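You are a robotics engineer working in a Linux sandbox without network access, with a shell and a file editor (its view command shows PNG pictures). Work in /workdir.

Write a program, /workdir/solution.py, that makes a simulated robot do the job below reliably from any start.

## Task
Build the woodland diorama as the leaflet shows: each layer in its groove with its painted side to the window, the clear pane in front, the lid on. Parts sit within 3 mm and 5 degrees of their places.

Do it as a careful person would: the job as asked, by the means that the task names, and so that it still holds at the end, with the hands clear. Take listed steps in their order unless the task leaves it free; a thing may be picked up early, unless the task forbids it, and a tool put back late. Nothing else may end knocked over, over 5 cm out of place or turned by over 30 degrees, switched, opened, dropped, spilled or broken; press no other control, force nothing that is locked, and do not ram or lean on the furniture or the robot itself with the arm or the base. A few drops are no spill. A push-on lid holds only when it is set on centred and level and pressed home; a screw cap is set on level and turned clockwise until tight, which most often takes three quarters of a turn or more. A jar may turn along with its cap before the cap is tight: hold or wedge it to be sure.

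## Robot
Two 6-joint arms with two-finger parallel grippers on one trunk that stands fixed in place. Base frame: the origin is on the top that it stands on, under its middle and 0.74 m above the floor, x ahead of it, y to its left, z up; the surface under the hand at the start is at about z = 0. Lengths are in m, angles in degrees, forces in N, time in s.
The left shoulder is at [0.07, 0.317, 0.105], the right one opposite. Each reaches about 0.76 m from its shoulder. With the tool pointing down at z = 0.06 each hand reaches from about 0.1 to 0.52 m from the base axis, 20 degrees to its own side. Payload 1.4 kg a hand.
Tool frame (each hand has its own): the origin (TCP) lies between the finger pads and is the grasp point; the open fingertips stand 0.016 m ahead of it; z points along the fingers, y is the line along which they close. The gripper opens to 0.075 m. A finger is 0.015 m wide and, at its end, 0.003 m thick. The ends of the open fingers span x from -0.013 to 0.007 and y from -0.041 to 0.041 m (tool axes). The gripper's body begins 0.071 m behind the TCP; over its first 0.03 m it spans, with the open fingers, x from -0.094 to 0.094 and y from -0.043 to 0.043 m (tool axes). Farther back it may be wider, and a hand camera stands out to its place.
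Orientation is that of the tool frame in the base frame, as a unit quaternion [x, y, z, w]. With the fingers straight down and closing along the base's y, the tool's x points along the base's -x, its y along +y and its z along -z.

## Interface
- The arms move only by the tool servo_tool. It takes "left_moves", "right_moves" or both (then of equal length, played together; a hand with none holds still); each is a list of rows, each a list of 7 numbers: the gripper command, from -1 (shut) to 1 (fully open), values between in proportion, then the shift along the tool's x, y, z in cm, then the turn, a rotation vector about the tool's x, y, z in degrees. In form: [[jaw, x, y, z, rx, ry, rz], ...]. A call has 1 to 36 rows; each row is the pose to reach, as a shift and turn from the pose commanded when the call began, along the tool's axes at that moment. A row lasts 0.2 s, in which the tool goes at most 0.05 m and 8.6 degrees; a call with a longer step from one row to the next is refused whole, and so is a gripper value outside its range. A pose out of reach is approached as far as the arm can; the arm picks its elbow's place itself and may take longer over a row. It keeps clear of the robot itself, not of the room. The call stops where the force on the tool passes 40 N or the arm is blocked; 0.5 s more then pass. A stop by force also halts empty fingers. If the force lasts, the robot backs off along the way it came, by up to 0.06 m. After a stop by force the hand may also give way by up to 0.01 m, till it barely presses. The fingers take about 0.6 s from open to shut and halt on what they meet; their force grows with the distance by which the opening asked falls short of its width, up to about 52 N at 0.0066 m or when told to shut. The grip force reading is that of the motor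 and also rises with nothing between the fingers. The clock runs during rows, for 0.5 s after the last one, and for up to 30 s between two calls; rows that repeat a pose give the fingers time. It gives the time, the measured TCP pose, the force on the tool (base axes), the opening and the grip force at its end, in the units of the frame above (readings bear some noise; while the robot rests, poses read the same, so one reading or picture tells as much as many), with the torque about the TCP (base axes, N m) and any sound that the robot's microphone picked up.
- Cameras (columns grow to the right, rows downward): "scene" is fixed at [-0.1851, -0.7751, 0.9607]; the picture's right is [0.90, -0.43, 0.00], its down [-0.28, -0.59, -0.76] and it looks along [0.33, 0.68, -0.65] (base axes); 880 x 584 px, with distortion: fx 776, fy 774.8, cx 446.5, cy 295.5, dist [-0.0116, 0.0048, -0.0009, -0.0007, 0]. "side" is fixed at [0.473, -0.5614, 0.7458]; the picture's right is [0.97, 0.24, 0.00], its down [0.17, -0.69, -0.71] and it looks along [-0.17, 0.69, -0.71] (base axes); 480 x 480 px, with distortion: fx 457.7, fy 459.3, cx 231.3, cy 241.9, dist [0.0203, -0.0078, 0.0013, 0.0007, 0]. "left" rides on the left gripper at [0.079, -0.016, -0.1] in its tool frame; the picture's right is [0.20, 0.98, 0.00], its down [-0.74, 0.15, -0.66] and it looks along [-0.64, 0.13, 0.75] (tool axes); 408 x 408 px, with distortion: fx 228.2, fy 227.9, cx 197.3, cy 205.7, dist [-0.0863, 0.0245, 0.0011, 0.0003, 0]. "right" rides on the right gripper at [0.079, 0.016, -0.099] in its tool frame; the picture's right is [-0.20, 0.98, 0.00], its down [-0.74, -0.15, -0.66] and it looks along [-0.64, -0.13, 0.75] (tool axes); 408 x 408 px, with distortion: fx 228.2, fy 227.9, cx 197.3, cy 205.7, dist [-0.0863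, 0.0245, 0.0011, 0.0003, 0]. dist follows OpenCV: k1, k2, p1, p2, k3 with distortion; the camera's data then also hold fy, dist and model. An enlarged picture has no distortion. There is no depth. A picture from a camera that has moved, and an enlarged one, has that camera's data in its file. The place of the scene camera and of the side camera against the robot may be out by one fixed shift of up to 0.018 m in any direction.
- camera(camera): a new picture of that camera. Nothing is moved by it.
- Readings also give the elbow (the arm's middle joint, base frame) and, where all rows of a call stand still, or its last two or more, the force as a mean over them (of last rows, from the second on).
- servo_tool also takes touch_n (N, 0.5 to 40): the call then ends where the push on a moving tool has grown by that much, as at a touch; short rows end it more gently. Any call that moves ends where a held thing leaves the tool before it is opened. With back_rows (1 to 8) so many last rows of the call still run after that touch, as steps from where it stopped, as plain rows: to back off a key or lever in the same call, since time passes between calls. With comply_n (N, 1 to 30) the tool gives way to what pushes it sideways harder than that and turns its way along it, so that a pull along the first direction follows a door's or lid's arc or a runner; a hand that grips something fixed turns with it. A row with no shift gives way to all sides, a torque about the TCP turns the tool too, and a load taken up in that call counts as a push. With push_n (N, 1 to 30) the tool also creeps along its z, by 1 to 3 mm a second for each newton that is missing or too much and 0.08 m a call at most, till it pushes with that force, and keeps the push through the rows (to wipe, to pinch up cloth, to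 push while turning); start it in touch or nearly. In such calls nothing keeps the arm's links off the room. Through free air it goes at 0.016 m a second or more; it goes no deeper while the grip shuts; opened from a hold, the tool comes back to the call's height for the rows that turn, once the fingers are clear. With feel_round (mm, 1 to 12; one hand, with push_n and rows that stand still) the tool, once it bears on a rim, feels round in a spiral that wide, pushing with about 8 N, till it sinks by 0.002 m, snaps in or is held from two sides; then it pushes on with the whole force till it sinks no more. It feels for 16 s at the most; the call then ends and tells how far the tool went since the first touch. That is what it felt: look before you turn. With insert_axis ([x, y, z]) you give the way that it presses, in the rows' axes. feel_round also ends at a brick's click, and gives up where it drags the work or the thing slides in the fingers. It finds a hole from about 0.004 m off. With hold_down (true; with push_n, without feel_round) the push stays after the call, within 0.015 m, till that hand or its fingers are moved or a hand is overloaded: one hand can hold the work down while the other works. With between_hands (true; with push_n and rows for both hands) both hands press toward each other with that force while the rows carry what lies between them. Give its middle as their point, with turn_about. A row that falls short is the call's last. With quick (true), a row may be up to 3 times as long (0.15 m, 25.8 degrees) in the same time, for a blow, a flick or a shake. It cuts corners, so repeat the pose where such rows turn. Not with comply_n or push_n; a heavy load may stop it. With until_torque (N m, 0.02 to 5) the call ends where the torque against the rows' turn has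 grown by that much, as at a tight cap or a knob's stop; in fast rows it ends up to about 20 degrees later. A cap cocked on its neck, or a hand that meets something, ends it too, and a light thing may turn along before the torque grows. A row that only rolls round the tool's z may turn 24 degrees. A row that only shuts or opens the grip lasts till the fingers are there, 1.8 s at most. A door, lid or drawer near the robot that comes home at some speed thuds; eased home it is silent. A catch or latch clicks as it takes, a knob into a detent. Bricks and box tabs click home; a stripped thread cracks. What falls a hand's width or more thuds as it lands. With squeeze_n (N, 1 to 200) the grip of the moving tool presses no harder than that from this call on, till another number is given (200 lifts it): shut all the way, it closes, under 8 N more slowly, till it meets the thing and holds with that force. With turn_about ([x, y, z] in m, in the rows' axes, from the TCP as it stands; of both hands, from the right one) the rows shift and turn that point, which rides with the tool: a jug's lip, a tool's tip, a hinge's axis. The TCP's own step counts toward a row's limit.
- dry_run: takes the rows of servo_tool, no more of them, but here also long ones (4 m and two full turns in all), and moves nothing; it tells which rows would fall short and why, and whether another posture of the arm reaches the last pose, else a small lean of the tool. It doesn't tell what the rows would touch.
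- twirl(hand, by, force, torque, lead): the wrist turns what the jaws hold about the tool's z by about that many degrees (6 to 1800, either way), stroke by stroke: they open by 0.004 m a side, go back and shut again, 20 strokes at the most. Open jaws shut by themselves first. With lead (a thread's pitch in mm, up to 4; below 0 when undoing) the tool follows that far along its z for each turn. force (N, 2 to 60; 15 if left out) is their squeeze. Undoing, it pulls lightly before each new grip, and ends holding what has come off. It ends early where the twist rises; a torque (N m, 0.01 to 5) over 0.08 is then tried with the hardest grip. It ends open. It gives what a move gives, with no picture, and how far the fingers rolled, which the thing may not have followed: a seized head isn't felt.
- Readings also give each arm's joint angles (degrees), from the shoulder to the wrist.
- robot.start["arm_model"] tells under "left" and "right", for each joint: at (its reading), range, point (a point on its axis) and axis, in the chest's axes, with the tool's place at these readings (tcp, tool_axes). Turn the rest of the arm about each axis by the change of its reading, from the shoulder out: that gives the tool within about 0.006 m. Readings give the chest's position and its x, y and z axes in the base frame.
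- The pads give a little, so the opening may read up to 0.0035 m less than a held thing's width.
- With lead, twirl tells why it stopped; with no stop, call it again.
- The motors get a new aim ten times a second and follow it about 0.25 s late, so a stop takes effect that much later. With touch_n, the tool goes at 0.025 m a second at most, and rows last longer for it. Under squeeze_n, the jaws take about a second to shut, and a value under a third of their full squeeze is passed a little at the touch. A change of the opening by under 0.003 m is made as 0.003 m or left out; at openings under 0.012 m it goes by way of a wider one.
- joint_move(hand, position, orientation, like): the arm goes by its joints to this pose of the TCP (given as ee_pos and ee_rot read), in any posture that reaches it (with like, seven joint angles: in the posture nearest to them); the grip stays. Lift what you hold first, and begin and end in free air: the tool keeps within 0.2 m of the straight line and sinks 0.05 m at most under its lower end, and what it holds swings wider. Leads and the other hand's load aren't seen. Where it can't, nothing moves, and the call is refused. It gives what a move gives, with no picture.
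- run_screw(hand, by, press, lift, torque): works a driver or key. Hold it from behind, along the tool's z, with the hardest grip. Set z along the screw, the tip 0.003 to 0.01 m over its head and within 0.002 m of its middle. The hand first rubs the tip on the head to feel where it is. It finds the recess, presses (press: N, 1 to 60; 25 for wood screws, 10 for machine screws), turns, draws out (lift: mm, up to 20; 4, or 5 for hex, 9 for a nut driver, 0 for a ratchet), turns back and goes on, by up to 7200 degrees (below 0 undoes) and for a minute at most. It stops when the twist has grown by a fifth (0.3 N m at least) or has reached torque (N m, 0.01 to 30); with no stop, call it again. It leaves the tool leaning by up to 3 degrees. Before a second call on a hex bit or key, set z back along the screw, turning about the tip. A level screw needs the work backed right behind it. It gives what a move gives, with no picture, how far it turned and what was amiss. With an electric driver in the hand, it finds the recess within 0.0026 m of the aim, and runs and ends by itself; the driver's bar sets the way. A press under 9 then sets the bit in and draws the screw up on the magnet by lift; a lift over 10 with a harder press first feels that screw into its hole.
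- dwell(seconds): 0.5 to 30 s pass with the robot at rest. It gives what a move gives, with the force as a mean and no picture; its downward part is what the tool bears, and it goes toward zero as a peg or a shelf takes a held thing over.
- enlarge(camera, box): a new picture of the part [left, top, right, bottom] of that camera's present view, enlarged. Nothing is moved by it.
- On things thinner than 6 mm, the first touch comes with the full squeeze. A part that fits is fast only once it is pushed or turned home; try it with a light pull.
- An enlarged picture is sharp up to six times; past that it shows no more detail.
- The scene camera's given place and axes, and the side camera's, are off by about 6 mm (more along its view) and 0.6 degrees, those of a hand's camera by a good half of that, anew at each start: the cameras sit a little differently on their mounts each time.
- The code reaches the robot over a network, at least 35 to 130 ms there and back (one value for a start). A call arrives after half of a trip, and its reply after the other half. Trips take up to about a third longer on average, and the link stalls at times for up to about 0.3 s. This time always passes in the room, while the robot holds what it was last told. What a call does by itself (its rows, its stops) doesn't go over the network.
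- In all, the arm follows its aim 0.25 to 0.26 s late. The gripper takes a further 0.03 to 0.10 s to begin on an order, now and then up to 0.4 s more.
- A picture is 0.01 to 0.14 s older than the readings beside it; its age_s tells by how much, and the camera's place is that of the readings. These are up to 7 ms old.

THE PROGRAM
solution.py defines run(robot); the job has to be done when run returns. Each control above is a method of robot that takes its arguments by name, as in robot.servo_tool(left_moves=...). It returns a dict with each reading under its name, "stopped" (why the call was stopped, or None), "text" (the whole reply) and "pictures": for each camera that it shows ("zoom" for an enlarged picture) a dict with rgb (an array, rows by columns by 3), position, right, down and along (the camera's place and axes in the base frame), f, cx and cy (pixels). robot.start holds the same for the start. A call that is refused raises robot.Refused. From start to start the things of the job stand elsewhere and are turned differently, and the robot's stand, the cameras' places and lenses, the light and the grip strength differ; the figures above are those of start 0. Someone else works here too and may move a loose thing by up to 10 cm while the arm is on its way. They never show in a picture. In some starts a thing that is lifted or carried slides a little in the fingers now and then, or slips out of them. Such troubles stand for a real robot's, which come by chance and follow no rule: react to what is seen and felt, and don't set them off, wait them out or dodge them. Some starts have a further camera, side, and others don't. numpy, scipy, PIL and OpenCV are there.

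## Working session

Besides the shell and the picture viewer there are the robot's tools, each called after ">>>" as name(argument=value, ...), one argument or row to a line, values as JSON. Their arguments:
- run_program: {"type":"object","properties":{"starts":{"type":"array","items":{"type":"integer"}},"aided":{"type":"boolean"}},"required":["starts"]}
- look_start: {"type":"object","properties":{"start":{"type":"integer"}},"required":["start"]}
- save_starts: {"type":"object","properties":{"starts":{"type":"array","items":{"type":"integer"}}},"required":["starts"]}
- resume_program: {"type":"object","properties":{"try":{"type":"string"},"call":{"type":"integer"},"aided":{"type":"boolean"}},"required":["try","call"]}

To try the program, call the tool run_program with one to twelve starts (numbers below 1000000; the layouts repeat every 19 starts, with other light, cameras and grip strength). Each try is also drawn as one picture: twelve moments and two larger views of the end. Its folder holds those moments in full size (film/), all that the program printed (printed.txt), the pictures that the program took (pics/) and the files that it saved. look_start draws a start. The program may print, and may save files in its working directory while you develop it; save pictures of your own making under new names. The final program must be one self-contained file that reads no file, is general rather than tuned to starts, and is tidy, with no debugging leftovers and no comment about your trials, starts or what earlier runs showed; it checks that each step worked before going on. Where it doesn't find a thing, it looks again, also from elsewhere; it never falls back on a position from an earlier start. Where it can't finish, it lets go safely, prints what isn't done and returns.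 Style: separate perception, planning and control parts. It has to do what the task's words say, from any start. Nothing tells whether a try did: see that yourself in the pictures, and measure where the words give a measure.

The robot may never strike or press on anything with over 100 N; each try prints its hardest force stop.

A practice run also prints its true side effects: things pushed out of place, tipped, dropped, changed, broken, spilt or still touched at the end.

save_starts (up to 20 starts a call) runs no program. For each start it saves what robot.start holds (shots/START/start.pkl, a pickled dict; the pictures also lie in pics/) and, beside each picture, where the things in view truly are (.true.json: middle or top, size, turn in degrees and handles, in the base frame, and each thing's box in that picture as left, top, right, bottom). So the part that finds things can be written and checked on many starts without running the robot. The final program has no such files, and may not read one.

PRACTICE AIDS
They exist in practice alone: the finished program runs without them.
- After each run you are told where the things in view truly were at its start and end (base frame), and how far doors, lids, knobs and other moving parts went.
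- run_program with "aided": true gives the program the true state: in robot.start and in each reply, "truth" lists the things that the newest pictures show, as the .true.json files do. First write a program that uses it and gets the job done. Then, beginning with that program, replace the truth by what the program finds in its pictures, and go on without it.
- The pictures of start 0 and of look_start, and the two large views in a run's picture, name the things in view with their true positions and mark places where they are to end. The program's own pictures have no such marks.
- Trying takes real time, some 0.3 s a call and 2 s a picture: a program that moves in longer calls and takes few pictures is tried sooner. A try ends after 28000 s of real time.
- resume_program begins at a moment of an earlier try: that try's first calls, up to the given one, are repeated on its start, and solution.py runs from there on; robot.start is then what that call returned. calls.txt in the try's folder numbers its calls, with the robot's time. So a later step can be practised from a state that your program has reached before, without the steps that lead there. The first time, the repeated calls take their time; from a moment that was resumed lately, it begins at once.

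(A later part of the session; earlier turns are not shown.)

```bash
cd /workdir && cat src/a_*.py src/b_*.py src/c_*.py
```

```text
"""Builds the woodland diorama: seven painted layers and a clear pane go into the grooves
of a case, back to front, and the lid goes on top.

Perception fits models of the kit to pictures, and one Kalman filter holds both where the
things are and how the arms and cameras differ from their readings. Planning picks a hand,
a grip and collision-free paths. Control carries them out and checks each step.
"""

import copy
from collections import namedtuple
from functools import lru_cache
from itertools import product

import cv2
import numpy as np
from scipy.optimize import linear_sum_assignment
from scipy.spatial import ConvexHull, cKDTree
from scipy.spatial.transform import Rotation


class Trouble(Exception):
    """A step could not be planned or did not work."""


# ======================================================================
# Geometry. Poses are 4x4 matrices, or stacks of them; lengths are in m,
# angles in degrees.
# ======================================================================

UP = np.array([0.0, 0.0, 1.0])
RANDOM = np.random.default_rng(0)


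def unit(v):
    v = np.asarray(v, float)
    return v / (np.linalg.norm(v, axis=-1, keepdims=True) + 1e-15)


def both(value):
    return -value, value


def pose(position=(0, 0, 0), rotation=np.eye(3)):
    stack = np.broadcast_shapes(np.shape(position)[:-1], np.shape(rotation)[:-2])
    matrix = np.zeros(stack + (4, 4))
    matrix[..., :3, :3], matrix[..., :3, 3], matrix[..., 3, 3] = rotation, position, 1
    return matrix


def shift(x=0.0, y=0.0, z=0.0):
    return pose(np.stack(np.broadcast_arrays(x, y, z), -1))


def turn(axis, degrees):
    c, s = np.cos(np.radians(degrees)), np.sin(np.radians(degrees))
    i, j = {"x": (1, 2), "y": (2, 0), "z": (0, 1)}[axis]
    matrix = np.zeros(np.shape(c) + (4, 4)) + np.eye(4)
    matrix[..., i, i] = matrix[..., j, j] = c
    matrix[..., i, j], matrix[..., j, i] = -s, s
    return matrix


def inverse(matrix):
    return np.linalg.inv(matrix)


def apply(matrix, points):
    points = np.asarray(points, float)
    offset = matrix[..., :3, 3] if points.ndim == 1 else matrix[..., None, :3, 3]
    return points @ np.swapaxes(matrix[..., :3, :3], -1, -2) + offset


def twist_to_pose(twist):
    """A twist is a shift (m) followed by a rotation vector (rad)."""
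    return pose(twist[:3], cv2.Rodrigues(np.array(twist[3:], float))[0])


def pose_to_twist(matrix):
    return np.concatenate([matrix[..., :3, 3], Rotation.from_matrix(matrix[..., :3, :3]).as_rotvec()], -1)


def spread(millimetres, degrees):
    """Standard deviations of a twist."""
    return np.r_[np.ones(3) * millimetres / 1000, np.radians(np.ones(3) * degrees)]


def gap(a, b):
    """Distance and angle between two poses."""
    twist = pose_to_twist(inverse(a) @ b)
    return np.linalg.norm(twist[..., :3], axis=-1), np.degrees(np.linalg.norm(twist[..., 3:], axis=-1))


def blend(a, b, share):
    return a @ twist_to_pose(share * pose_to_twist(inverse(a) @ b))


def on_table(x, y, yaw, z=0.0):
    return shift(x, y, z) @ turn("z", yaw)


def yaw_of(matrix):
    return np.degrees(np.arctan2(matrix[1, 0], matrix[0, 0]))


def ball_row(start, end, radius):
    """Overlapping balls, each as x, y, z and radius, from one point to another."""
    count = int(np.ceil(np.linalg.norm(np.subtract(end, start)) / (1.3 * radius))) + 1
    return np.c_[np.linspace(start, end, count), np.full(count, radius)]


def move_balls(matrix, balls):
    centres = apply(matrix, balls[:, :3])
    return np.concatenate([centres, np.broadcast_to(balls[:, 3:], centres.shape[:-1] + (1,))], -1)


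# ======================================================================
# The arms. Joints: swivel, shoulder, elbow, wrist pitch, yaw and roll.
# ======================================================================

HANDS = ("left", "right")
OTHER = {"left": "right", "right": "left"}
SIDE = {"left": 1, "right": -1}
ARM_FOOT = {hand: np.array([0.06, SIDE[hand] * 0.3, 0.105]) for hand in HANDS}
SHOULDER_OUT, UPPER_ARM, FOREARM, FOREARM_RISE, WRIST_LINK = 0.02, 0.264, 0.245, 0.06, 0.074
WRIST_IN_TOOL = np.array([-0.044, 0.0, -0.1663])
LINKS = (shift(x=SHOULDER_OUT), shift(z=UPPER_ARM), shift(x=FOREARM, z=FOREARM_RISE), shift(x=WRIST_LINK),
         turn("y", 90) @ pose(-WRIST_IN_TOOL))
JOINT_LOW = np.array([-148.0, -88, 2, -88, -88, -118])
JOINT_HIGH = np.array([148.0, 118, 175, 88, 88, 118])
FULL_OPENING, FINGERTIP, PINCH = 0.075, 0.016, 0.008


def arm_frames(hand, joints):
    """Poses of the shoulder, the elbow, the wrist's two bends and the tool."""
    q = np.moveaxis(np.asarray(joints, float), -1, 0)
    shoulder = pose(ARM_FOOT[hand]) @ turn("z", q[0]) @ LINKS[0] @ turn("y", q[1])
    elbow = shoulder @ LINKS[1] @ turn("y", q[2] - 90)
    pitch = elbow @ LINKS[2] @ turn("y", q[3])
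    yaw = pitch @ LINKS[3] @ turn("z", q[4])
    return shoulder, elbow, pitch, yaw, yaw @ turn("x", q[5]) @ LINKS[4]


def tool_pose(hand, joints):
    return arm_frames(hand, joints)[-1]


def solve_joints(hand, tool):
    """Joint angles for a tool pose, whatever their limits; beyond its length the arm is stretched."""
    x, y, z = np.moveaxis(apply(tool, WRIST_IN_TOOL) - ARM_FOOT[hand], -1, 0)
    swivel = np.degrees(np.arctan2(y, x))
    local = turn("z", -swivel) @ tool
    pitch = np.arctan2(-local[..., 2, 2], local[..., 0, 2])
    yaw = np.degrees(np.arcsin(local[..., 1, 2].clip(-1, 1)))
    rest = turn("z", -yaw) @ turn("y", -np.degrees(pitch)) @ local
    roll = np.degrees(np.arctan2(rest[..., 2, 1], rest[..., 1, 1]))
    out, height = np.hypot(x, y) - SHOULDER_OUT - WRIST_LINK * np.cos(pitch), z + WRIST_LINK * np.sin(pitch)
    span, fore = np.hypot(out, height), np.hypot(FOREARM, FOREARM_RISE)
    at_shoulder = np.arccos(np.clip((UPPER_ARM ** 2 + span ** 2 - fore ** 2) / (2 * UPPER_ARM * span), -1, 1))
    at_elbow = np.arccos(np.clip((UPPER_ARM ** 2 + fore ** 2 - span ** 2) / (2 * UPPER_ARM * fore), -1, 1))
    shoulder = np.degrees(np.arctan2(out, height) - at_shoulder)
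    elbow = 180 + np.degrees(np.arctan2(FOREARM_RISE, FOREARM) - at_elbow)
    return np.stack([swivel, shoulder, elbow, np.degrees(pitch) - shoulder - elbow + 90, yaw, roll], -1)


def joint_margin(joints):
    """Degrees left to the nearest joint limit or singular posture."""
    shoulder, fore, wrist = np.moveaxis(np.radians(np.cumsum(joints[..., 1:4], -1)), -1, 0)
    wrist_out = (SHOULDER_OUT + UPPER_ARM * np.sin(shoulder) + FOREARM * np.sin(fore)
                 - FOREARM_RISE * np.cos(fore) + WRIST_LINK * np.sin(wrist))
    singular = np.min([joints[..., 2] - 28, 80 - np.abs(joints[..., 4]), (wrist_out - 0.06) * 300], 0)
    return np.minimum(np.minimum(joints - JOINT_LOW, JOINT_HIGH - joints).min(-1), singular)


def gravity_torques(hand, joints):
    """Roughly what the arm's weight puts on each joint, in N m."""
    frames = arm_frames(hand, joints)
    centres = (0, 0, 0.13), (0.12, 0, 0.055), (0.06, 0, 0.05), (0.04, 0, 0), (-0.04, 0, -0.09)
    weights = 12.0, 9.0, 4.5, 4.0, 7.0
    moments = [weight * apply(frame, centre) for weight, frame, centre in zip(weights, frames, centres)]
    torques = np.zeros(np.shape(joints))
    for joint, (link, axis) in enumerate([(0, 1), (1, 1), (2, 1), (3, 2), (3, 0)], 1):
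        lever = sum(moments[joint - 1:]) - sum(weights[joint - 1:]) * frames[link][..., :3, 3]
        torques[..., joint] = lever[..., 0] * frames[link][..., 1, axis] - lever[..., 1] * frames[link][..., 0, axis]
    return torques


def finger_balls(opening):
    """The fingers are wedges: z, their extent in x, and their thickness."""
    sections = [(0.0145, -0.006, 0.004, 0.003), (0.01, -0.011, 0.005, 0.004), (0.004, -0.016, 0.005, 0.005),
                (-0.004, -0.023, 0.006, 0.007), (-0.012, -0.03, 0.006, 0.009), (-0.021, -0.039, 0.007, 0.013),
                (-0.032, -0.052, 0.009, 0.019), (-0.046, -0.074, 0.012, 0.026), (-0.064, -0.096, 0.014, 0.032)]
    return np.concatenate([
        ball_row((low + size / 2, y, z), (high - size / 2, y, z), size / 2)
        for z, low, high, size in sections for y in both((opening + size) / 2)])


@lru_cache(maxsize=64)
def gripper_balls(hand, opening):
    camera = (0.088, -SIDE[hand] * 0.018, -0.11)
    return np.concatenate(
        [finger_balls(opening), ball_row((-0.044, 0, -0.11), (-0.044, 0, -0.17), 0.039),
         ball_row((-0.082, -0.02, -0.1), (-0.082, 0.02, -0.1), 0.02),
         ball_row((-0.01, 0, -0.11), camera, 0.016), ball_row(camera, camera, 0.027)]
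        + [ball_row((-0.085, y, -0.082), (0.001, y, -0.082), 0.018) for y in (-0.034, 0, 0.034)])


FOOT_BALLS = ball_row((0, 0, -0.07), (0, 0, 0), 0.062)
LINK_BALLS = (np.r_[ball_row((0, 0, 0), (0, 0, 0.21), 0.045), [(0, 0, UPPER_ARM, 0.06)]],
              np.r_[[(0.05, 0, 0.05, 0.058)], ball_row((0.1, 0, FOREARM_RISE), (FOREARM, 0, FOREARM_RISE), 0.044)],
              np.array([(0.03, 0, 0.03, 0.045), (WRIST_LINK, 0, 0.065, 0.045)]))
POLE_BALLS = np.concatenate([ball_row((0, 0, 0.02), (0, 0, 0.08), 0.06), ball_row((-0.01, 0, 0.1), (-0.16, 0, 0.53), 0.035),
                             ball_row((-0.16, 0, 0.58), (-0.1, 0, 0.66), 0.08)])


def arm_balls(hand, joints, carried):
    """Balls round the foot and upper arm, round the forearm and wrist, and what the tool carries."""
    frames = arm_frames(hand, joints)
    upper, fore, wrist = (move_balls(frame, balls) for frame, balls in zip(frames, LINK_BALLS))
    foot = move_balls(pose(ARM_FOOT[hand]) + 0 * frames[0], FOOT_BALLS)
    return np.concatenate([foot, upper], -2), np.concatenate([fore, wrist], -2), move_balls(frames[-1], carried)


# ======================================================================
# The kit. A thing's x runs along the layers, y from the window to the
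# back, z up from its underside.
# ======================================================================

# Materials. BACKGROUND may have any colour, and stands for tinted glass too. SCENERY is
# fine fretwork: it may hide things, and has no known edges.
(BACKGROUND, SCENERY, DARK_WOOD, PALE_WOOD, PLYWOOD, FLOOR, BOARD, PAPER,
 BLUE, PURPLE, TEAL, GREEN, YELLOW, RED, BLACK, COPPER, ANY_PAINT) = range(17)

# The leaflet's order, from the back groove to the front one. The pane has a copper band on top.
LAYERS = {"blue layer": BLUE, "purple layer": PURPLE, "teal layer": TEAL, "green layer": GREEN,
          "yellow layer": YELLOW, "red layer": RED, "black layer": BLACK, "clear pane": COPPER}

GROOVE_PITCH, GROOVE_HALF, RIB_FACE, WALL_INSIDE, WALL_OUTSIDE = 0.02, 0.0026, 0.0598, 0.0659, 0.0738
END_INSIDE, END_OUTSIDE, CASE_FLOOR, GROOVE_BOTTOM, CASE_RIM, POST_TOP = 0.08, 0.0858, 0.02, 0.0215, 0.103, 0.123
LAYER_HALF, LAYER_HEIGHT, LAYER_FACE = 0.065, 0.1, 0.002
BOARD_TOP, HOLDER_TOP = 0.008, 0.028
SLOTS = {"rack": (np.arange(6) - 2.5) * 0.045, "board": np.array([-0.122, -0.08])}
LID_SKIRT, LID_HEIGHT, KNOB_MIDDLE, KNOB_RADIUS = 0.024, 0.029, 0.045, 0.013
LID_ON_BOARD = shift(y=0.042, z=BOARD_TOP)

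# Where each part belongs in the case, in the order of the work.
SEATS = {name: shift(y=(3.5 - k) * GROOVE_PITCH, z=GROOVE_BOTTOM) for k, name in enumerate(LAYERS)}
SEATS["lid"] = shift(z=GROOVE_BOTTOM + LAYER_HEIGHT - LID_SKIRT)

# The lower rim of each layer's window, as x and z in mm, and the boxes (x, x, z, z) that fretwork fills.
SKYLINES = {PURPLE: [(-54, 45.5), (-37, 60), (-22, 48), (-7, 56), (14, 43), (31, 50), (54, 41.5)],
            TEAL: [(-54, 30), (-36, 30), (0, 38), (28, 39.5), (54, 34.5)],
            GREEN: [(-54, 21), (-5, 24), (54, 19)], YELLOW: [(-54, 20), (-10, 17), (54, 17)],
            RED: [(-54, 14.5), (54, 14.5)], BLACK: [(-54, 12.5), (54, 12.5)], ANY_PAINT: [(-54, 12), (54, 12)]}
FRETWORK = {GREEN: [(-50, -9, 20, 61), (28, 53, 19, 57)], YELLOW: [(-12, 54, 15, 33)], RED: [(-47, -2, 14, 36)],
            BLACK: [(-54, -38, 12, 74), (-38, 44, 64, 74), (44, 54, 12, 74)], ANY_PAINT: [(-54, 54, 12, 74)]}
MOON, MOON_RADIUS = np.array([0.0235, 0.0615]), 0.007

# back is the material of the face toward +y, if that differs.
Solid = namedtuple("Solid", "corners material back", defaults=[None])


def corners(xs, ys, zs):
    return np.array(list(product(xs, ys, zs)), float)


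def prism(outline, axis, ends):
    return np.array([np.insert(np.array(point, float), axis, end) for point in outline for end in ends])


def circle(radius):
    angles = np.radians(np.arange(0, 360, 30))
    return radius * np.c_[np.cos(angles), np.sin(angles)]


def block(xs, ys, zs):
    """An obstacle: the pose of its middle and its half sizes."""
    points = corners(xs, ys, zs)
    return pose(points.mean(0)), np.ptp(points, axis=0) / 2


class Model:
    """How a thing looks (convex solids, with marks along their edges) and the blocks that it fills."""

    def __init__(self, solids, blocks, spacing=0.008, lowest_mark=-1.0):
        self.solids, self.blocks = solids, blocks
        everything = np.concatenate([solid.corners for solid in solids])
        self.bounds = corners(*zip(everything.min(0), everything.max(0)))
        self.feet = apply(blocks[0][0], corners(*map(both, blocks[0][1])))[::2]
        self.middle, self.radius = self.bounds.mean(0), np.linalg.norm(np.ptp(everything, axis=0)) / 2
        self.planes = [np.unique(ConvexHull(solid.corners).equations.round(8) + 0.0, axis=0) for solid in solids]
        self.materials = [np.where(planes[:, 1] > 0.99, solid.back or solid.material, solid.material)
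                          for solid, planes in zip(solids, self.planes)]
        marks = []
        for solid, planes in zip(solids, self.planes):
            touching = (np.abs(solid.corners @ planes[:, :3].T + planes[:, 3]) < 1e-6).astype(int)
            for a, b in solid.corners[np.argwhere(np.triu(touching @ touching.T, 1) >= 2)]:
                count = int(np.linalg.norm(b - a) / spacing + 0.8) * (solid.material > SCENERY)
                marks += [np.r_[a + (b - a) * (k + 0.5) / count, unit(b - a)] for k in range(count)]
        marks = np.array([mark for mark in marks if mark[2] > lowest_mark])
        marks = marks[np.unique((marks[:, :3] / 0.0005).round(), axis=0, return_index=True)[1]]
        self.points, self.tangents = marks[:, :3], marks[:, 3:]

    def first_hit(self, eye, rays):
        """The multiple of each ray at which it meets the thing (infinite if it misses), and the material."""
        depth, material = np.full(len(rays), np.inf), np.full(len(rays), BACKGROUND)
        near = np.nonzero(np.linalg.norm(np.cross(unit(rays), self.middle - eye), axis=1) < self.radius)[0]
        rays = rays[near].T
        for planes, kinds in zip(self.planes, self.materials) if len(near) else ():
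            slope = planes[:, :3] @ rays + 1e-12
            cut = -(planes[:, :3] @ eye + planes[:, 3])[:, None] / slope
            entries = np.where(slope < 0, cut, 0)
            entry = entries.max(0)
            hit = (entry < np.where(slope > 0, cut, np.inf).min(0)) & (entry < depth[near])
            depth[near[hit]], material[near[hit]] = entry[hit], kinds[entries[:, hit].argmax(0)]
        return depth, material


def case_model():
    low, front, back = 0.01, (-END_INSIDE, -END_OUTSIDE), (END_INSIDE, END_OUTSIDE)
    solids = [Solid(corners(both(0.08), both(0.092), (0, 0.0192)), DARK_WOOD),
              Solid(corners(both(RIB_FACE), both(END_INSIDE), (low, CASE_FLOOR)), FLOOR),
              Solid(corners(both(WALL_INSIDE), back, (low, CASE_RIM)), DARK_WOOD),
              Solid(corners(both(WALL_INSIDE), front, (low, 0.03)), DARK_WOOD),
              Solid(corners(both(WALL_INSIDE), front, (0.095, CASE_RIM)), DARK_WOOD)]
    blocks = [block(both(0.08), both(0.092), (0, CASE_FLOOR)),
              block(both(WALL_OUTSIDE), front, (0, CASE_RIM)), block(both(WALL_OUTSIDE), back, (0, CASE_RIM))]
    for side in both(1):
        wall, rib = (side * WALL_INSIDE, side * WALL_OUTSIDE), (side * RIB_FACE, side * WALL_INSIDE)
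        skin, shoulder = side * (RIB_FACE + 0.0001), CASE_RIM - 0.0047
        solids += [Solid(corners(wall, both(END_OUTSIDE), (low, CASE_RIM)), DARK_WOOD),
                   Solid(corners((side * 0.0558, wall[0]), front, (low, CASE_RIM)), DARK_WOOD)]
        blocks.append(block((rib[0], wall[1]), both(END_OUTSIDE), (0, CASE_RIM)))
        for middle in np.arange(-4, 5) * GROOVE_PITCH:
            wide, narrow = (np.clip(middle + np.array(both(half)), -END_INSIDE, END_INSIDE)
                            for half in (GROOVE_PITCH / 2 - GROOVE_HALF, 0.0051))
            # A rib is pale, but its flanks lie in the groove's shadow.
            solids += [Solid(corners((rib[0], skin), wide, (CASE_FLOOR, shoulder)), PALE_WOOD),
                       Solid(corners((skin, rib[1]), wide, (CASE_FLOOR, shoulder)), DARK_WOOD),
                       Solid(np.r_[corners(rib, wide, [shoulder]), corners(rib, narrow, [CASE_RIM])], PALE_WOOD)]
        for end in both(1):
            post = (end * 0.0778, end * END_OUTSIDE)
            tip = corners((side * 0.0662, side * 0.071), (end * 0.078, end * 0.0828), [POST_TOP])
            solids.append(Solid(np.r_[corners(wall, post, (CASE_RIM, 0.1155)), tip], DARK_WOOD))
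            blocks.append(block(wall, post, (0, POST_TOP)))
    return Model(solids, blocks, lowest_mark=0.002)


def layer_model(paint):
    faces, inner, bar = both(LAYER_FACE), 0.054, 0.074
    blocks = [block(both(LAYER_HALF), faces, (0, LAYER_HEIGHT))]
    if paint == COPPER:
        return Model([Solid(corners(both(LAYER_HALF), faces, (0.088, LAYER_HEIGHT)), paint)], blocks, 0.002)
    foot = 0.008 if paint in SKYLINES else LAYER_HEIGHT
    outlines = [[(side * x, z) for side in both(1) for x, z in ((0.062, 0), (LAYER_HALF, 0.003), (LAYER_HALF, foot))]]
    if paint in SKYLINES:
        skyline = np.array(SKYLINES[paint]) / 1000
        outlines += [product(both(LAYER_HALF), (bar, LAYER_HEIGHT))]
        outlines += [product((side * inner, side * LAYER_HALF), (foot, bar)) for side in both(1)]
        outlines += [(a, b, (a[0], foot), (b[0], foot)) for a, b in zip(skyline, skyline[1:])]
        extras = [Solid(corners(box[:2], faces, box[2:]), SCENERY) for box in np.array(FRETWORK.get(paint, [])) / 1000]
    else:
        extras = [Solid(prism(MOON + circle(MOON_RADIUS), 1, (-LAYER_FACE - 0.0001, 0)), PAPER)]
    return Model([Solid(prism(outline, 1, faces), paint, PLYWOOD) for outline in outlines] + extras, blocks, 0.004)


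def stand_model(slots):
    holders = [Solid(corners(both(0.035), (y + side * GROOVE_HALF, y + side * 0.0086), (BOARD_TOP, HOLDER_TOP)),
                     PALE_WOOD) for y in slots for side in both(1)]
    blocks = [block(both(0.035), (y - 0.0086, y + 0.0086), (0, HOLDER_TOP)) for y in slots]
    return Model([Solid(corners(both(0.1), both(0.14), (0, BOARD_TOP)), BOARD)] + holders,
                 [block(both(0.1), both(0.14), (0, BOARD_TOP))] + blocks, lowest_mark=0.006)


def lid_model():
    top = LID_SKIRT, LID_HEIGHT
    solids = [Solid(corners(both(0.061), both(0.009), top), DARK_WOOD),
              Solid(corners(both(0.061), both(0.077), (0.0255, 0.0265)), BACKGROUND),
              Solid(prism(circle(KNOB_RADIUS), 2, (LID_HEIGHT, 0.055)), SCENERY)]
    for side in both(1):
        solids += [Solid(corners((side * 0.0605, side * 0.079), both(0.091), top), DARK_WOOD),
                   Solid(corners(both(0.079), (side * 0.076, side * 0.091), top), DARK_WOOD),
                   Solid(corners((side * 0.075, side * 0.079), both(0.091), (0, LID_SKIRT)), DARK_WOOD),
                   Solid(corners(both(0.079), (side * 0.087, side * 0.091), (0, LID_SKIRT)), DARK_WOOD)]
    blocks = [block(both(0.079), both(0.091), (0, LID_HEIGHT)), block(both(0.012), both(0.012), (0, 0.055))]
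    return Model(solids, blocks, 0.005)


def leaflet_model():
    """A sloping sheet on an easel; the wall stands right behind it."""
    sheet = shift(y=-0.0965) @ turn("x", -27)
    middle, half = block(both(0.215), (0, 0.2), (0, 0.3))
    blocks = [(sheet @ middle, half), block(both(0.215), (0.03, 0.1), (0, 0.265))]
    return Model([Solid(apply(sheet, corners(both(0.21), (0, 0.001), (0, 0.297))), PAPER)], blocks)


MODELS = {"case": case_model(), "lid": lid_model(), "leaflet": leaflet_model(),
          **{name: stand_model(slots) for name, slots in SLOTS.items()},
          **{name: layer_model(paint) for name, paint in LAYERS.items()}}

# Stand-ins for the layers in the slots, until their paints are known.
UNKNOWN_LAYERS = {(stand, slot): shift(y=y, z=BOARD_TOP) for stand in SLOTS for slot, y in enumerate(SLOTS[stand])}
MODELS.update(dict.fromkeys(UNKNOWN_LAYERS, layer_model(ANY_PAINT)))
```

```bash
cd /workdir && cat src/d_*.py src/e_*.py
```

```text
# ======================================================================
# Perception: pictures and colours
# ======================================================================

class View:
    """A picture and its camera as reported. The camera's axes are right, down and along."""

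    def __init__(self, camera, picture, cast=1.0):
        self.camera, self.rgb, self.cast = camera, np.asarray(picture["rgb"]), cast
        axes = np.c_[picture["right"], picture["down"], picture["along"]]
        self.pose = pose(picture["position"], Rotation.from_matrix(axes).as_matrix())
        self.focal = np.array([picture["f"], picture.get("fy", picture["f"])], float)
        self.centre = np.array([picture["cx"], picture["cy"]], float)
        self.dist = np.asarray(picture.get("dist", np.zeros(5)), float)
        self.size = np.array(self.rgb.shape[1::-1])
        self.smooth = cv2.GaussianBlur((self.rgb / cast).astype(np.float32), (0, 0), 0.6)

    def pixels(self, points):
        """Where points, given in the camera's frame, show in the picture."""
        flat = points[..., :2] / np.maximum(points[..., 2:], 1e-3)
        if self.dist.any():
            k1, k2, p1, p2 = self.dist[:4]
            x, y = flat[..., 0], flat[..., 1]
            r2 = np.minimum(x * x + y * y, 3.0)
            flat = flat * (1 + k1 * r2 + k2 * r2 * r2)[..., None] + np.stack(
                [2 * p1 * x * y + p2 * (r2 + 2 * x * x), p1 * (r2 + 2 * y * y) + 2 * p2 * x * y], -1)
        return flat * self.focal + self.centre

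    def holds(self, pixels, border=2):
        return ((pixels >= border) & (pixels <= self.size - 1 - border)).all(-1)


def sample(image, pixels):
    """The image's values at pixel positions of any array shape."""
    flat = pixels.reshape(-1, 2).clip(-1e4, 1e4).astype(np.float32)
    padded = np.concatenate([flat, np.zeros((1024 - len(flat) % 1024, 2), np.float32)])
    values = cv2.remap(image, padded.reshape(-1, 1024, 2), None, cv2.INTER_LINEAR, borderMode=cv2.BORDER_REPLICATE)
    return values.reshape((-1,) + image.shape[2:])[:len(flat)].reshape(pixels.shape[:-1] + image.shape[2:])


# Each material's colour in shade, in full light, and with a sheen on it.
COLOURS = {DARK_WOOD: ((38, 26, 17), (120, 82, 54), (140, 108, 85)),
           PALE_WOOD: ((80, 66, 45), (200, 165, 108), (235, 210, 170)),
           PLYWOOD: ((62, 50, 34), (150, 120, 78), (190, 165, 125)),
           FLOOR: ((125, 122, 114), (240, 236, 224), (245, 245, 243)),
           BOARD: ((68, 73, 72), (150, 163, 162), (170, 177, 175)),
           PAPER: ((145, 141, 132), (230, 223, 206), (240, 238, 230)),
           BLUE: ((22, 35, 64), (55, 90, 175), (100, 120, 175)),
           PURPLE: ((62, 43, 72), (140, 100, 175), (165, 135, 190)),
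           TEAL: ((16, 66, 58), (40, 150, 135), (100, 165, 155)),
           GREEN: ((22, 56, 18), (55, 135, 48), (100, 155, 92)),
           YELLOW: ((88, 70, 14), (220, 178, 32), (225, 195, 90)),
           RED: ((78, 20, 15), (190, 42, 32), (195, 92, 80)),
           BLACK: ((12, 12, 11), (36, 35, 33), (70, 68, 66)),
           COPPER: ((90, 58, 32), (195, 125, 65), (215, 160, 112), (175, 158, 148))}


def tone(rgb):
    """Redness, blueness and lightness."""
    logs = np.log(np.asarray(rgb, np.float32) + 10)
    return np.stack([logs[..., 0] - logs[..., 1], logs[..., 2] - logs[..., 1], logs.max(-1)], -1)


def likeness(tones, material):
    """How well tones suit a material, from 0 to 1."""
    if material == ANY_PAINT:
        return np.max([likeness(tones, paint) for paint in LAYERS.values() if paint not in (BLACK, COPPER)], 0)
    shaded, *lights = tone(COLOURS[material])
    hue_slack = 0.055 + 0.1 * np.linalg.norm(shaded[:2])
    slack = np.array([hue_slack, hue_slack * 1.2, 0.3], np.float32)
    offset, miss = (tones - shaded) / slack, np.inf
    for span in (lights - shaded) / slack:
        share = np.clip(offset @ span / (span @ span), 0, 1)
        miss = np.minimum(miss, np.square(offset - share[..., None] * span).sum(-1))
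    return 1 / (1 + (miss / 2.5) ** 2)


# ======================================================================
# Perception: fitting a model to a picture
# ======================================================================

Fit = namedtuple("Fit", "pose information score count")


def first_hit(bodies, eye, rays):
    """How far along each ray the first of some placed models lies, and its material."""
    depth, material = np.full(len(rays), np.inf), np.full(len(rays), BACKGROUND)
    for model, placed in bodies:
        far, kind = model.first_hit(apply(inverse(placed), eye), rays @ placed[:3, :3])
        depth, material = np.minimum(depth, far), np.where(far < depth, kind, material)
    return depth, material


def behind_balls(points, balls):
    """Which points are hidden from an eye at the origin."""
    balls = balls[np.linalg.norm(balls[:, :3], axis=1) > balls[:, 3] + 0.02]
    along = unit(points) @ balls[:, :3].T
    return ((np.square(balls[:, :3]).sum(1) - along ** 2 < balls[:, 3] ** 2) & (along > 0)
            & (along < np.linalg.norm(points, axis=1)[:, None] + 0.003)).any(1)


class Sight:
    """What a camera should show of a group of things.

    Members and covers are placed models in the group's frame; the robot's balls are in the camera's.
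    """

    def __init__(self, view, members, covers, balls):
        self.view, self.members, self.covers, self.balls = view, members, covers, balls
        self.points = np.concatenate([apply(placed, model.points) for model, placed in members])
        self.tangents = np.concatenate([model.tangents @ placed[:3, :3].T for model, placed in members])

    def in_the_open(self, local):
        """Which points in the camera's frame lie within the picture and not behind the robot."""
        return self.view.holds(self.view.pixels(local), 4) & (local[:, 2] > 0.02) & ~behind_balls(local, self.balls)

    def materials(self, eye, rays):
        """What lies at the ends of rays or beyond them. Whatever is in the way counts as scenery."""
        depth, material = first_hit(self.members, eye, rays)
        covered = first_hit(self.covers, eye, rays)[0]
        return np.minimum(depth, covered), np.where(covered < depth, SCENERY, material)

    def borders(self, in_camera, every=1):
        """The marks that show as a border between two materials, and those materials."""
        index = np.arange(0, len(self.points), every)
        index = index[self.in_the_open(apply(in_camera, self.points[index]))]
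        eye = inverse(in_camera)[:3, 3]
        rays = self.points[index] - eye
        length = np.linalg.norm(rays, axis=1)
        seen = (self.materials(eye, rays)[0] - 1) * length > -0.0003
        index, rays, length = index[seen], rays[seen], length[seen]
        aside = unit(np.cross(rays, self.tangents[index])) * (length[:, None] * 1.5 / self.view.focal[0]).clip(0, 0.002)
        depth, material = (values.reshape(2, -1) for values in self.materials(eye, np.r_[rays - aside, rays + aside]))
        material[(material == SCENERY) & ((depth - 1) * length > 0.01)] = BACKGROUND
        border = (material[0] != material[1]) & (material != SCENERY).all(0)
        return index[border], material[:, border]

    def surface(self, in_camera, count=300):
        """The expected material and the picture's tone at points spread over the members."""
        eye = inverse(in_camera)[:3, 3]
        aims = np.concatenate([apply(placed, RANDOM.uniform(model.bounds[0], model.bounds[-1], (count, 3)))
                               for model, placed in self.members])
        aims = aims[self.in_the_open(apply(in_camera, aims))]
        material = self.materials(eye, aims - eye)[1]
        solid = material > SCENERY
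        return material[solid], tone(sample(self.view.smooth, self.view.pixels(apply(in_camera, aims[solid]))))

    def colour_match(self, in_camera):
        """How well the picture's colours suit the members, point by point."""
        return each_likeness(*self.surface(in_camera))


def each_likeness(materials, tones):
    result = np.ones(tones.shape[:-1])
    for material in set(materials) - {BACKGROUND}:
        result[materials == material] = likeness(tones[materials == material], material)
    return result


class Edges:
    """For each visible mark, the likeliest edges of the picture to either side of it."""

    def __init__(self, sight, in_camera, cov, choices=6):
        view = sight.view
        index, materials = sight.borders(in_camera)
        self.count = len(index)
        if self.count < 8:
            return
        points = sight.points[index]
        self.pixels = view.pixels(apply(in_camera, points))
        self.along = unit(view.pixels(apply(in_camera, points + 1e-4 * sight.tangents[index])) - self.pixels)
        normal = np.c_[-self.along[:, 1], self.along[:, 0]]
        nudged = view.pixels(apply(in_camera @ np.array([twist_to_pose(step) for step in np.eye(6) * 1e-6]), points))
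        self.slopes = ((nudged - self.pixels) * normal).sum(2).T / 1e-6
        self.noise = np.hypot(0.7, 0.0003 * view.focal[0] / np.median(apply(in_camera, points)[:, 2]))
        doubt = np.percentile(np.sqrt((self.slopes @ cov * self.slopes).sum(1)), 80)
        self.reach = int(np.clip(2.7 * doubt + 3 * self.noise, 4, 110))

        steps = np.arange(-self.reach - 2, self.reach + 3)
        line = self.pixels[:, None] + steps[:, None] * normal[:, None]
        colours = np.mean([sample(view.smooth, line + k * self.along[:, None]) for k in (-2, -1, 0, 1, 2)], 0)
        steep = np.sqrt(np.square(np.gradient(colours, axis=1)).mean(2))
        left, middle, right = steep[:, 1:-3], steep[:, 2:-2], steep[:, 3:-1]
        before, after = colours[:, :-4], colours[:, 4:]
        contrast = np.square(after - before).mean(2) / ((after + before).mean(2) / 2 + 25) ** 2
        worth = contrast / (contrast + 0.1 ** 2) * (middle > left) * (middle >= right) * view.holds(line[:, 2:-2])
        first, second = (0.05 + each_likeness(side, tone(colours)) for side in materials)
        proper, reverse = first[:, :-4] * second[:, 4:], first[:, 4:] * second[:, :-4]
        worth *= proper / (proper + 0.5 * reverse + 0.1)
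        fine = steps[2:-2] + 0.5 * (right - left) / np.maximum(2 * middle - left - right, 1e-6)
        best = np.argsort(-worth, axis=1)[:, :choices]
        self.worth = np.take_along_axis(worth, best, 1)
        self.offsets = np.where(self.worth > 0, np.take_along_axis(fine, best, 1), 0)

    def settle(self, twists, centre, stiffness):
        """Let trial twists slide onto the edges, against a pull toward the centre; gives the best of them."""
        products = (self.slopes[:, :, None] * self.slopes[:, None]).reshape(-1, 36)
        share = min(0.5, 40 / self.count)
        for blur in np.geomspace(max(self.reach / 5, 1.5 * self.noise), 1.1 * self.noise, 10):
            miss = self.offsets - (twists @ self.slopes.T)[..., None]
            odds = self.worth * np.exp(-0.5 * np.square(miss / blur, dtype=np.float32))
            sure = odds.sum(2) / (odds.sum(2) + 0.15)
            weight = share / blur ** 2
            information = weight * (sure @ products).reshape(-1, 6, 6)
            pull = weight * (sure * (odds * miss).sum(2) / (odds.sum(2) + 1e-9)) @ self.slopes
            pull += (centre - twists) @ stiffness
            twists = twists + np.linalg.solve(information + stiffness, pull[..., None])[..., 0]
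        strain = ((twists - centre) @ stiffness * (twists - centre)).sum(1)
        best = np.argmax(6 * share * sure.sum(1) - strain / 2)
        self.sure = sure[best]
        return twists[best], information[best], sure[best].mean()


def fit_edges(sight, expected, cov):
    """The pose in the camera's frame at which the members' edges meet the picture's."""
    found, open_share = expected, 1.0
    for _ in range(5):
        edges = Edges(sight, found, cov * open_share ** 2)
        if edges.count < 8:
            return Fit(expected, np.zeros((6, 6)), 0.0, 0)
        trials = RANDOM.normal(size=(min(4 * edges.reach, 120), 6)) @ np.linalg.cholesky(cov).T * 1.2 * open_share
        trials[0] = 0
        twist, information, score = edges.settle(trials, pose_to_twist(inverse(found) @ expected), np.linalg.inv(cov))
        found = found @ twist_to_pose(twist)
        moved = np.abs(edges.slopes @ twist).max()
        if moved < 1.5 * edges.noise:
            break
        open_share *= min(0.5, max(moved, 6) / edges.reach)
    return Fit(found, information, score, edges.count)


# ======================================================================
# Perception: searching the whole table for a thing
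# ======================================================================

CELL, LEVEL, YAW_STEP = 0.006, 0.0125, 10
GRID_X, GRID_Y = np.arange(-0.26, 1.06, CELL), np.arange(-1.02, 1.02, CELL)


def template(members, heading, elevation):
    """Points that show from some direction, with their materials and weights.

    Points just beside the thing count against it if they have its main material too.
    """
    bounds = np.concatenate([apply(placed, model.bounds) for model, placed in members])
    middle, radius = (bounds.min(0) + bounds.max(0)) / 2, np.linalg.norm(np.ptp(bounds, axis=0)) / 2 + 0.01
    axes, steps = (turn("z", heading) @ turn("y", -elevation))[:3, :3], np.linspace(-radius, radius, 26)
    eye = middle + 0.7 * axes[:, 0]
    rays = middle + corners([0], steps, steps) @ axes.T - eye
    depth, material = first_hit(members, eye, rays)
    inside = np.isfinite(depth)
    beside = (cv2.dilate(inside.reshape(26, 26).astype(np.uint8), np.ones((3, 3))).ravel() > 0) & ~inside
    counts = np.bincount(material, minlength=ANY_PAINT + 1)
    weight = np.where(~np.isin(material, (BACKGROUND, SCENERY, PALE_WOOD, PLYWOOD)), 1 / np.sqrt(counts[material] + 20), 0)
    main = np.bincount(material, weight).argmax()
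    weight = weight / max(weight.sum(), 3) - 0.5 * beside / max(beside.sum(), 1)
    points = eye + rays * np.where(inside, depth, np.minimum(1, eye[2] / np.abs(rays[:, 2])))[:, None]
    return points[weight != 0], np.where(beside, main, material)[weight != 0], weight[weight != 0]


def material_map(view, material):
    """Where a picture may show a material. Paper is told from a pale wall by the print on it."""
    if material != PAPER:
        return likeness(tone(view.smooth), material)
    blank = cv2.morphologyEx(view.smooth, cv2.MORPH_CLOSE, np.ones((31, 31)))
    paper = likeness(tone(blank), PAPER)
    inked = paper * (view.smooth.sum(2) < 0.7 * blank.sum(2))
    return paper * (cv2.GaussianBlur(inked, (0, 0), 9) / 0.15).clip(0, 1)


def likely_places(sight, camera, yaws, count=4):
    """The poses on the table at which the picture's colours suit the members best."""
    view, unknown = sight.view, 0.3
    robot = np.zeros(view.rgb.shape[:2], np.uint8)
    for ball, pixel in zip(sight.balls, view.pixels(sight.balls[:, :3])):
        if ball[2] > 1.5 * ball[3]:
            cv2.circle(robot, pixel.astype(int).tolist(), int(view.focal[0] * ball[3] / ball[2]), 1, -1)
    kinds = sorted({kind for model, _ in sight.members for kind in np.concatenate(model.materials) if kind > SCENERY})
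    maps = np.dstack([np.where(robot, 0, material_map(view, kind) - unknown) for kind in kinds])
    maps = cv2.GaussianBlur(maps.astype(np.float32), (0, 0), 1).reshape(maps.shape)
    top = max(apply(placed, model.bounds)[:, 2].max() for model, placed in sight.members)
    volume = []
    for height in np.arange(0, top + 0.06, LEVEL):
        local = apply(inverse(camera), np.stack(np.broadcast_arrays(GRID_X[:, None], GRID_Y, height), -1))
        pixels = view.pixels(local.astype(np.float32))
        inside = view.holds(pixels) & (local[..., 2] > 0.05)
        volume.append(sample(maps, pixels).reshape(*inside.shape, -1) * inside[..., None])
    volume = np.array(volume)
    strides = np.array(volume.strides) // volume.itemsize

    cells = np.array(list(product(np.nonzero(np.abs(GRID_X - 0.4) < 0.32)[0][::2],
                                  np.nonzero(np.abs(GRID_Y) < 0.68)[0][::2])))
    spots = np.c_[GRID_X[cells[:, 0]], GRID_Y[cells[:, 1]]]
    toward = unit(camera[:3, 3] - np.c_[spots, np.full(len(spots), top / 2)])
    angles = np.degrees(np.c_[np.arctan2(toward[:, 1], toward[:, 0]), np.arcsin(toward[:, 2])])
    angles = ((angles / (YAW_STEP, 20)).round() * (YAW_STEP, 20)).astype(int).clip((-180, 20), (180, 80))
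    scores = np.zeros((len(cells), len(yaws)))
    seen_from = lru_cache(maxsize=None)(lambda heading, elevation: template(sight.members, heading, elevation))
    for heading, elevation in np.unique(angles, axis=0):
        group = (angles == (heading, elevation)).all(1)
        for column, yaw in enumerate(yaws):
            points, materials, weights = seen_from((heading - yaw) % 360, elevation)
            offsets = (apply(turn("z", yaw), points) / (CELL, CELL, LEVEL)).round().astype(int) @ strides[[1, 2, 0]]
            index = (cells[group] @ strides[1:3])[:, None] + offsets + np.searchsorted(kinds, materials)
            scores[group, column] = volume.take(index, mode="clip") @ weights
    places = []
    while len(places) < count and scores.max() > 0.08:
        row, column = np.unravel_index(scores.argmax(), scores.shape)
        places.append(on_table(*spots[row], yaws[column]))
        near = np.linalg.norm(spots - spots[row], axis=1) < 0.07
        scores[np.ix_(near, np.cos(np.radians(yaws - yaws[column])) > 0.85)] = -1
    return places
```

```bash
cd /workdir && cat src/f_*.py src/g_*.py
```

```text
# ======================================================================
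# Perception: what is believed about the things, the arms and the cameras
# ======================================================================

Thing = namedtuple("Thing", "parent rest")

ON_TABLE = spread((25, 25, 0.2), (0.05, 0.05, 6))
IN_SLOT = spread((3, 0.5, 0.3), (1.5, 0.2, 0.5))
MODEL_ERROR = spread(0.2, 0.1)
JOINT_PLAY = np.array([0.15, 0.12, 0.15, 0.25, 0.25, 0.3])


class World:
    """One Kalman filter over the things' poses and the errors of the arms and cameras.

    A thing rides on its parent: the table (None), another thing or a hand.
    """

    def __init__(self, start):
        self.mean, self.cov, self.places = np.zeros(0), np.zeros((0, 0)), {}
        self.things, self.missing, self.motors, self.opening = {}, {"case", *SLOTS}, {}, {}
        self.cameras = {name: View(name, picture) for name, picture in start["pictures"].items()}
        self.mounts = {hand: inverse(read_pose(start, hand)) @ self.cameras[hand].pose for hand in HANDS}
        for name in self.cameras:
            self.reset((name, "mount"), spread(3, 0.4) if name in HANDS else spread(12, 0.7))
        for hand in HANDS:
            self.reset((hand, "offset"), [1.2, 1.5, 2, 2, 2, 2])
            self.reset((hand, "sag"), [0, 0.12, 0.2, 0.5, 0.5, 0.5])
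            self.reset((hand, "slack"), [0, 0.2, 0.2, 0.4, 0.4, 0.4])
            self.reset((hand, "play"), JOINT_PLAY)
        self.note_readings(start)

    def reset(self, key, deviations):
        """Start some unknowns afresh, at zero."""
        if key not in self.places:
            self.places[key] = len(self.mean) + np.arange(len(deviations))
            self.mean, self.cov = np.pad(self.mean, (0, len(deviations))), np.pad(self.cov, (0, len(deviations)))
        self.fade(key, np.zeros(len(deviations)), deviations)

    def fade(self, key, keep, deviations):
        """Keep only a share of what is known about some unknowns, and add doubt."""
        place = self.places[key]
        self.mean[place] *= keep
        self.cov[:, place] *= keep
        self.cov[place] *= keep[:, None]
        self.cov[place, place] += np.square(deviations)

    def doubt(self, name, deviations):
        self.fade(name, np.ones(6), deviations)

    def doubt_grip(self, name):
        """A held part may have slid between the fingers, or swung about the pinch."""
        pinch = self.relative(self.things[name].parent, name) @ shift(z=PINCH)
        slides = spread((1.5, 0.5, 1.5), (2, 6, 4)) if name == "lid" else spread((3, 0.1, 3), (0.1, 5, 0.1))
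        twists = np.array([pose_to_twist(pinch @ twist_to_pose(slide) @ inverse(pinch)) for slide in np.diag(slides / 100)])
        self.cov[np.ix_(self.places[name], self.places[name])] += 1e4 * twists.T @ twists

    def value(self, key):
        return self.mean[self.places[key]]

    def note_readings(self, readings):
        for hand in HANDS:
            motors = solve_joints(hand, read_pose(readings, hand))
            keep = np.exp(-np.abs(motors - self.motors.get(hand, motors)) / 20)
            self.fade((hand, "play"), keep, JOINT_PLAY * np.sqrt(1 - keep ** 2))
            self.motors[hand], self.opening[hand] = motors, round(readings[hand + "_width"], 3)

    def bend(self, hand, joints):
        """What the true joint angles have more than the motors read."""
        torques = gravity_torques(hand, joints)
        return (self.value((hand, "offset")) + self.value((hand, "play")) + self.value((hand, "sag")) * torques
                + self.value((hand, "slack")) * np.tanh(torques / 0.05))

    def joints(self, hand):
        return self.motors[hand] + self.bend(hand, self.motors[hand])

    def motors_for(self, hand, joints):
        return joints - self.bend(hand, joints - self.bend(hand, joints))

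    def mount(self, hand):
        return self.mounts[hand] @ twist_to_pose(self.value((hand, "mount")))

    def camera_pose(self, name):
        if name in HANDS:
            return self.pose(name) @ self.mount(name)
        return self.cameras[name].pose @ twist_to_pose(self.value((name, "mount")))

    def pose(self, name):
        """The true pose of a thing or of a hand's tool."""
        if name is None:
            return np.eye(4)
        if name in HANDS:
            return tool_pose(name, self.joints(name))
        thing = self.things[name]
        return self.pose(thing.parent) @ thing.rest @ twist_to_pose(self.value(name))

    def relative(self, name, base):
        return inverse(self.pose(base)) @ self.pose(name)

    def put(self, name, parent, rest, deviations):
        self.things[name] = Thing(parent, rest)
        self.reset(name, deviations)

    def riders(self, name):
        return [other for other, thing in self.things.items() if thing.parent == name]

    def robot_balls(self, hand):
        return np.concatenate(arm_balls(hand, self.joints(hand), gripper_balls(hand, self.opening[hand])))

    def sight(self, view, name):
        """What a view should show of a thing and of what rides on it."""
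        back = inverse(self.pose(name))
        bodies = {other: (MODELS[other], back @ self.pose(other)) for other in self.things}
        members = [bodies.pop(other) for other in [name] + self.riders(name)]
        balls = np.concatenate([POLE_BALLS] + [self.robot_balls(hand) for hand in HANDS])
        return Sight(view, members, list(bodies.values()), move_balls(inverse(self.camera_pose(view.camera)), balls))

    def in_camera(self, camera, name):
        return lambda: inverse(self.camera_pose(camera)) @ self.pose(name)

    def fit(self, view, name):
        expected, _, cov = self.sensitivity(self.in_camera(view.camera, name))
        return fit_edges(self.sight(view, name), expected, cov)

    def sensitivity(self, measure):
        """A pose that depends on the unknowns, how its twist changes with them, and its covariance."""
        expected = measure()
        back, slopes = inverse(expected), np.zeros((6, len(self.mean)))
        for place in self.places.values():
            kept = self.mean[place]
            self.mean[place] = kept + 1e-5
            matters = np.abs(measure() - expected).max() > 1e-12
            for index, nudge in zip(place, np.eye(6) * 1e-5) if matters else ():
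                self.mean[place] = kept + nudge
                slopes[:, index] = (back @ measure())[(0, 1, 2, 2, 0, 1), (3, 3, 3, 1, 2, 0)] / 1e-5
            self.mean[place] = kept
        return expected, slopes, slopes @ self.cov @ slopes.T + np.diag(MODEL_ERROR ** 2)

    def learn(self, measure, fit):
        """Take in a fit that began from the present belief about a pose."""
        before = self.mean.copy()
        for _ in range(2):
            expected, slopes, prior = self.sensitivity(measure)
            gain = self.cov @ slopes.T @ np.linalg.inv(prior)
            self.mean = before + gain @ (pose_to_twist(inverse(expected) @ fit.pose) + slopes @ (self.mean - before))
        weight = np.linalg.solve(np.eye(6) + fit.information @ prior, fit.information)
        self.cov = self.cov - self.cov @ slopes.T @ weight @ slopes @ self.cov
        self.cov = (self.cov + self.cov.T) / 2


def read_pose(readings, hand):
    return pose(readings[hand + "_ee_pos"], Rotation.from_quat(readings[hand + "_ee_rot"]).as_matrix())


# ======================================================================
# Perception: taking pictures and learning from them
# ======================================================================

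GOOD_FIT, FEWEST_MARKS = 0.52, 25
STANDING = ("case", "rack", "board", "leaflet")


class Eyes:
    def __init__(self, robot, world):
        self.robot, self.world = robot, world
        self.fixed = [camera for camera in world.cameras if camera not in HANDS]
        for camera in self.fixed:
            world.cameras[camera] = View(camera, robot.start["pictures"][camera], self.colour_cast(camera))

    def colour_cast(self, camera):
        """The tint that a fixed camera gives to the robot's white arms."""
        view = self.world.cameras[camera]
        links = np.concatenate([self.world.robot_balls(hand) for hand in HANDS])
        pixels = view.pixels(apply(inverse(view.pose), links[links[:, 3] > 0.04, :3]))
        colours = sample(cv2.blur(view.smooth, (5, 5)), pixels[view.holds(pixels)])
        white = colours[(colours.max(1) < 250) & (colours.min(1) > np.maximum(110, 0.8 * colours.max(1)))]
        return np.median(white / white.mean(1, keepdims=True), 0) if len(white) > 2 else 1.0

    def whole(self, camera):
        return View(camera, self.robot.camera(camera=camera)["pictures"][camera], self.world.cameras[camera].cast)

    def close_up(self, camera, names):
        world, view = self.world, self.world.cameras[camera]
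        pixels = np.concatenate([view.pixels(apply(world.in_camera(camera, name)(), MODELS[name].points))
                                 for name in names])
        pixels = pixels[view.holds(pixels)]
        if not len(pixels):
            return self.whole(camera)
        low, high = pixels.min(0) - 14, pixels.max(0) + 14
        half = view.size / 2 * np.clip(((high - low) / view.size).max(), 1 / 5, 1)
        middle = np.clip((low + high) / 2, half, view.size - half)
        reply = self.robot.enlarge(camera=camera, box=np.r_[middle - half, middle + half].round().astype(int).tolist())
        return View(camera, reply["pictures"]["zoom"], view.cast)

    def marks_in_view(self, camera, name):
        sight = self.world.sight(self.world.cameras[camera], name)
        return 2 * len(sight.borders(self.world.in_camera(camera, name)(), every=2)[0])

    def measure(self, view, name, fewest_marks=FEWEST_MARKS):
        """Learn from a view. True if the thing shows where expected, False if not, None if it is hidden."""
        fit = self.world.fit(view, name)
        if fit.count < fewest_marks:
            return None
        if fit.score > GOOD_FIT:
            self.world.learn(self.world.in_camera(view.camera, name), fit)
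        return bool(fit.score > GOOD_FIT)

    def look(self, names, cameras, wanted=1, fewest_marks=FEWEST_MARKS):
        """Look with one camera after another until each thing was seen often enough.

        Gives for each thing whether it is where expected, or None if no camera could tell.
        """
        verdicts = {name: [] for name in names}
        for camera in cameras:
            lacking = [name for name in names if sum(verdicts[name]) < wanted]
            if any(self.marks_in_view(camera, name) >= fewest_marks for name in lacking):
                view = self.close_up(camera, names)
                for name in names:
                    verdict = self.measure(view, name, fewest_marks)
                    verdicts[name] += [] if verdict is None else [verdict]
        return [any(found) if found else None for found in verdicts.values()]

    def search(self, view, name):
        """Search a whole picture for a thing that stands on the table, with what rides on it."""
        trial = copy.deepcopy(self.world)
        if name not in trial.things:
            trial.put(name, None, np.eye(4), ON_TABLE)
            for slot in UNKNOWN_LAYERS:
                if slot[0] == name:
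                    trial.put(slot, name, UNKNOWN_LAYERS[slot], IN_SLOT)
            if name == "board":
                trial.put("lid", name, LID_ON_BOARD, ON_TABLE / 3)
        best, best_merit = None, 0.0
        yaws = np.arange(-110, -69, YAW_STEP) if name == "leaflet" else np.arange(0, 360, YAW_STEP)
        for place in likely_places(trial.sight(view, name), trial.camera_pose(view.camera), yaws):
            trial.put(name, None, place, ON_TABLE)
            fit = trial.fit(view, name)
            if fit.count > 5 * FEWEST_MARKS and fit.score > GOOD_FIT + 0.12 * (name == "leaflet"):
                faces_robot = place[0, 1] > 0
                merit = fit.score + 0.1 * faces_robot + np.r_[trial.sight(view, name).colour_match(fit.pose), 0].mean()
                if merit > max(best_merit, 1.2):
                    best, best_merit = (place, fit), merit
        if best:
            trial.put(name, None, best[0], ON_TABLE)
            trial.learn(trial.in_camera(view.camera, name), best[1])
            trial.missing.discard(name)
            vars(self.world).update(vars(trial))
        return best is not None

    def take_in(self, view, first=None):
        """Measure the standing things that are known, and search the view for the others."""
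        known = sorted(set(STANDING) & set(self.world.things), key=lambda name: (name != first, STANDING.index(name)))
        moved = [name for name in known if self.measure(view, name, 2 * FEWEST_MARKS) is False and name != "leaflet"]
        for name in STANDING:
            if name in moved or name not in known:
                self.search(view, name)

    def name_layers(self, glimpses):
        """Tell by their paint which layer stands in which slot, and which way round.

        A glimpse is a view with the world as it was believed to be then.
        """
        slots, names = list(UNKNOWN_LAYERS), list(LAYERS)
        evidence = np.zeros((len(slots), len(names), 2)) + (0.1, 0)
        for (view, world), (row, slot) in product(glimpses, enumerate(slots)):
            sight, in_camera = world.sight(view, slot), world.in_camera(view.camera, slot)()
            for (column, name), way in product(enumerate(names), (0, 1)):
                sight.members = [(MODELS[name], turn("z", 180 * way))]
                match = sight.colour_match(in_camera)
                evidence[row, column, way] += (match - 0.3).sum() / (len(match) + 30)
        for row, column in zip(*linear_sum_assignment(evidence.max(2), maximize=True)):
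            stand, rest = self.world.things.pop(slots[row])
            way = evidence[row, column].argmax() * (LAYERS[names[column]] != COPPER)
            self.world.put(names[column], stand, rest @ turn("z", 180 * way), IN_SLOT)
```

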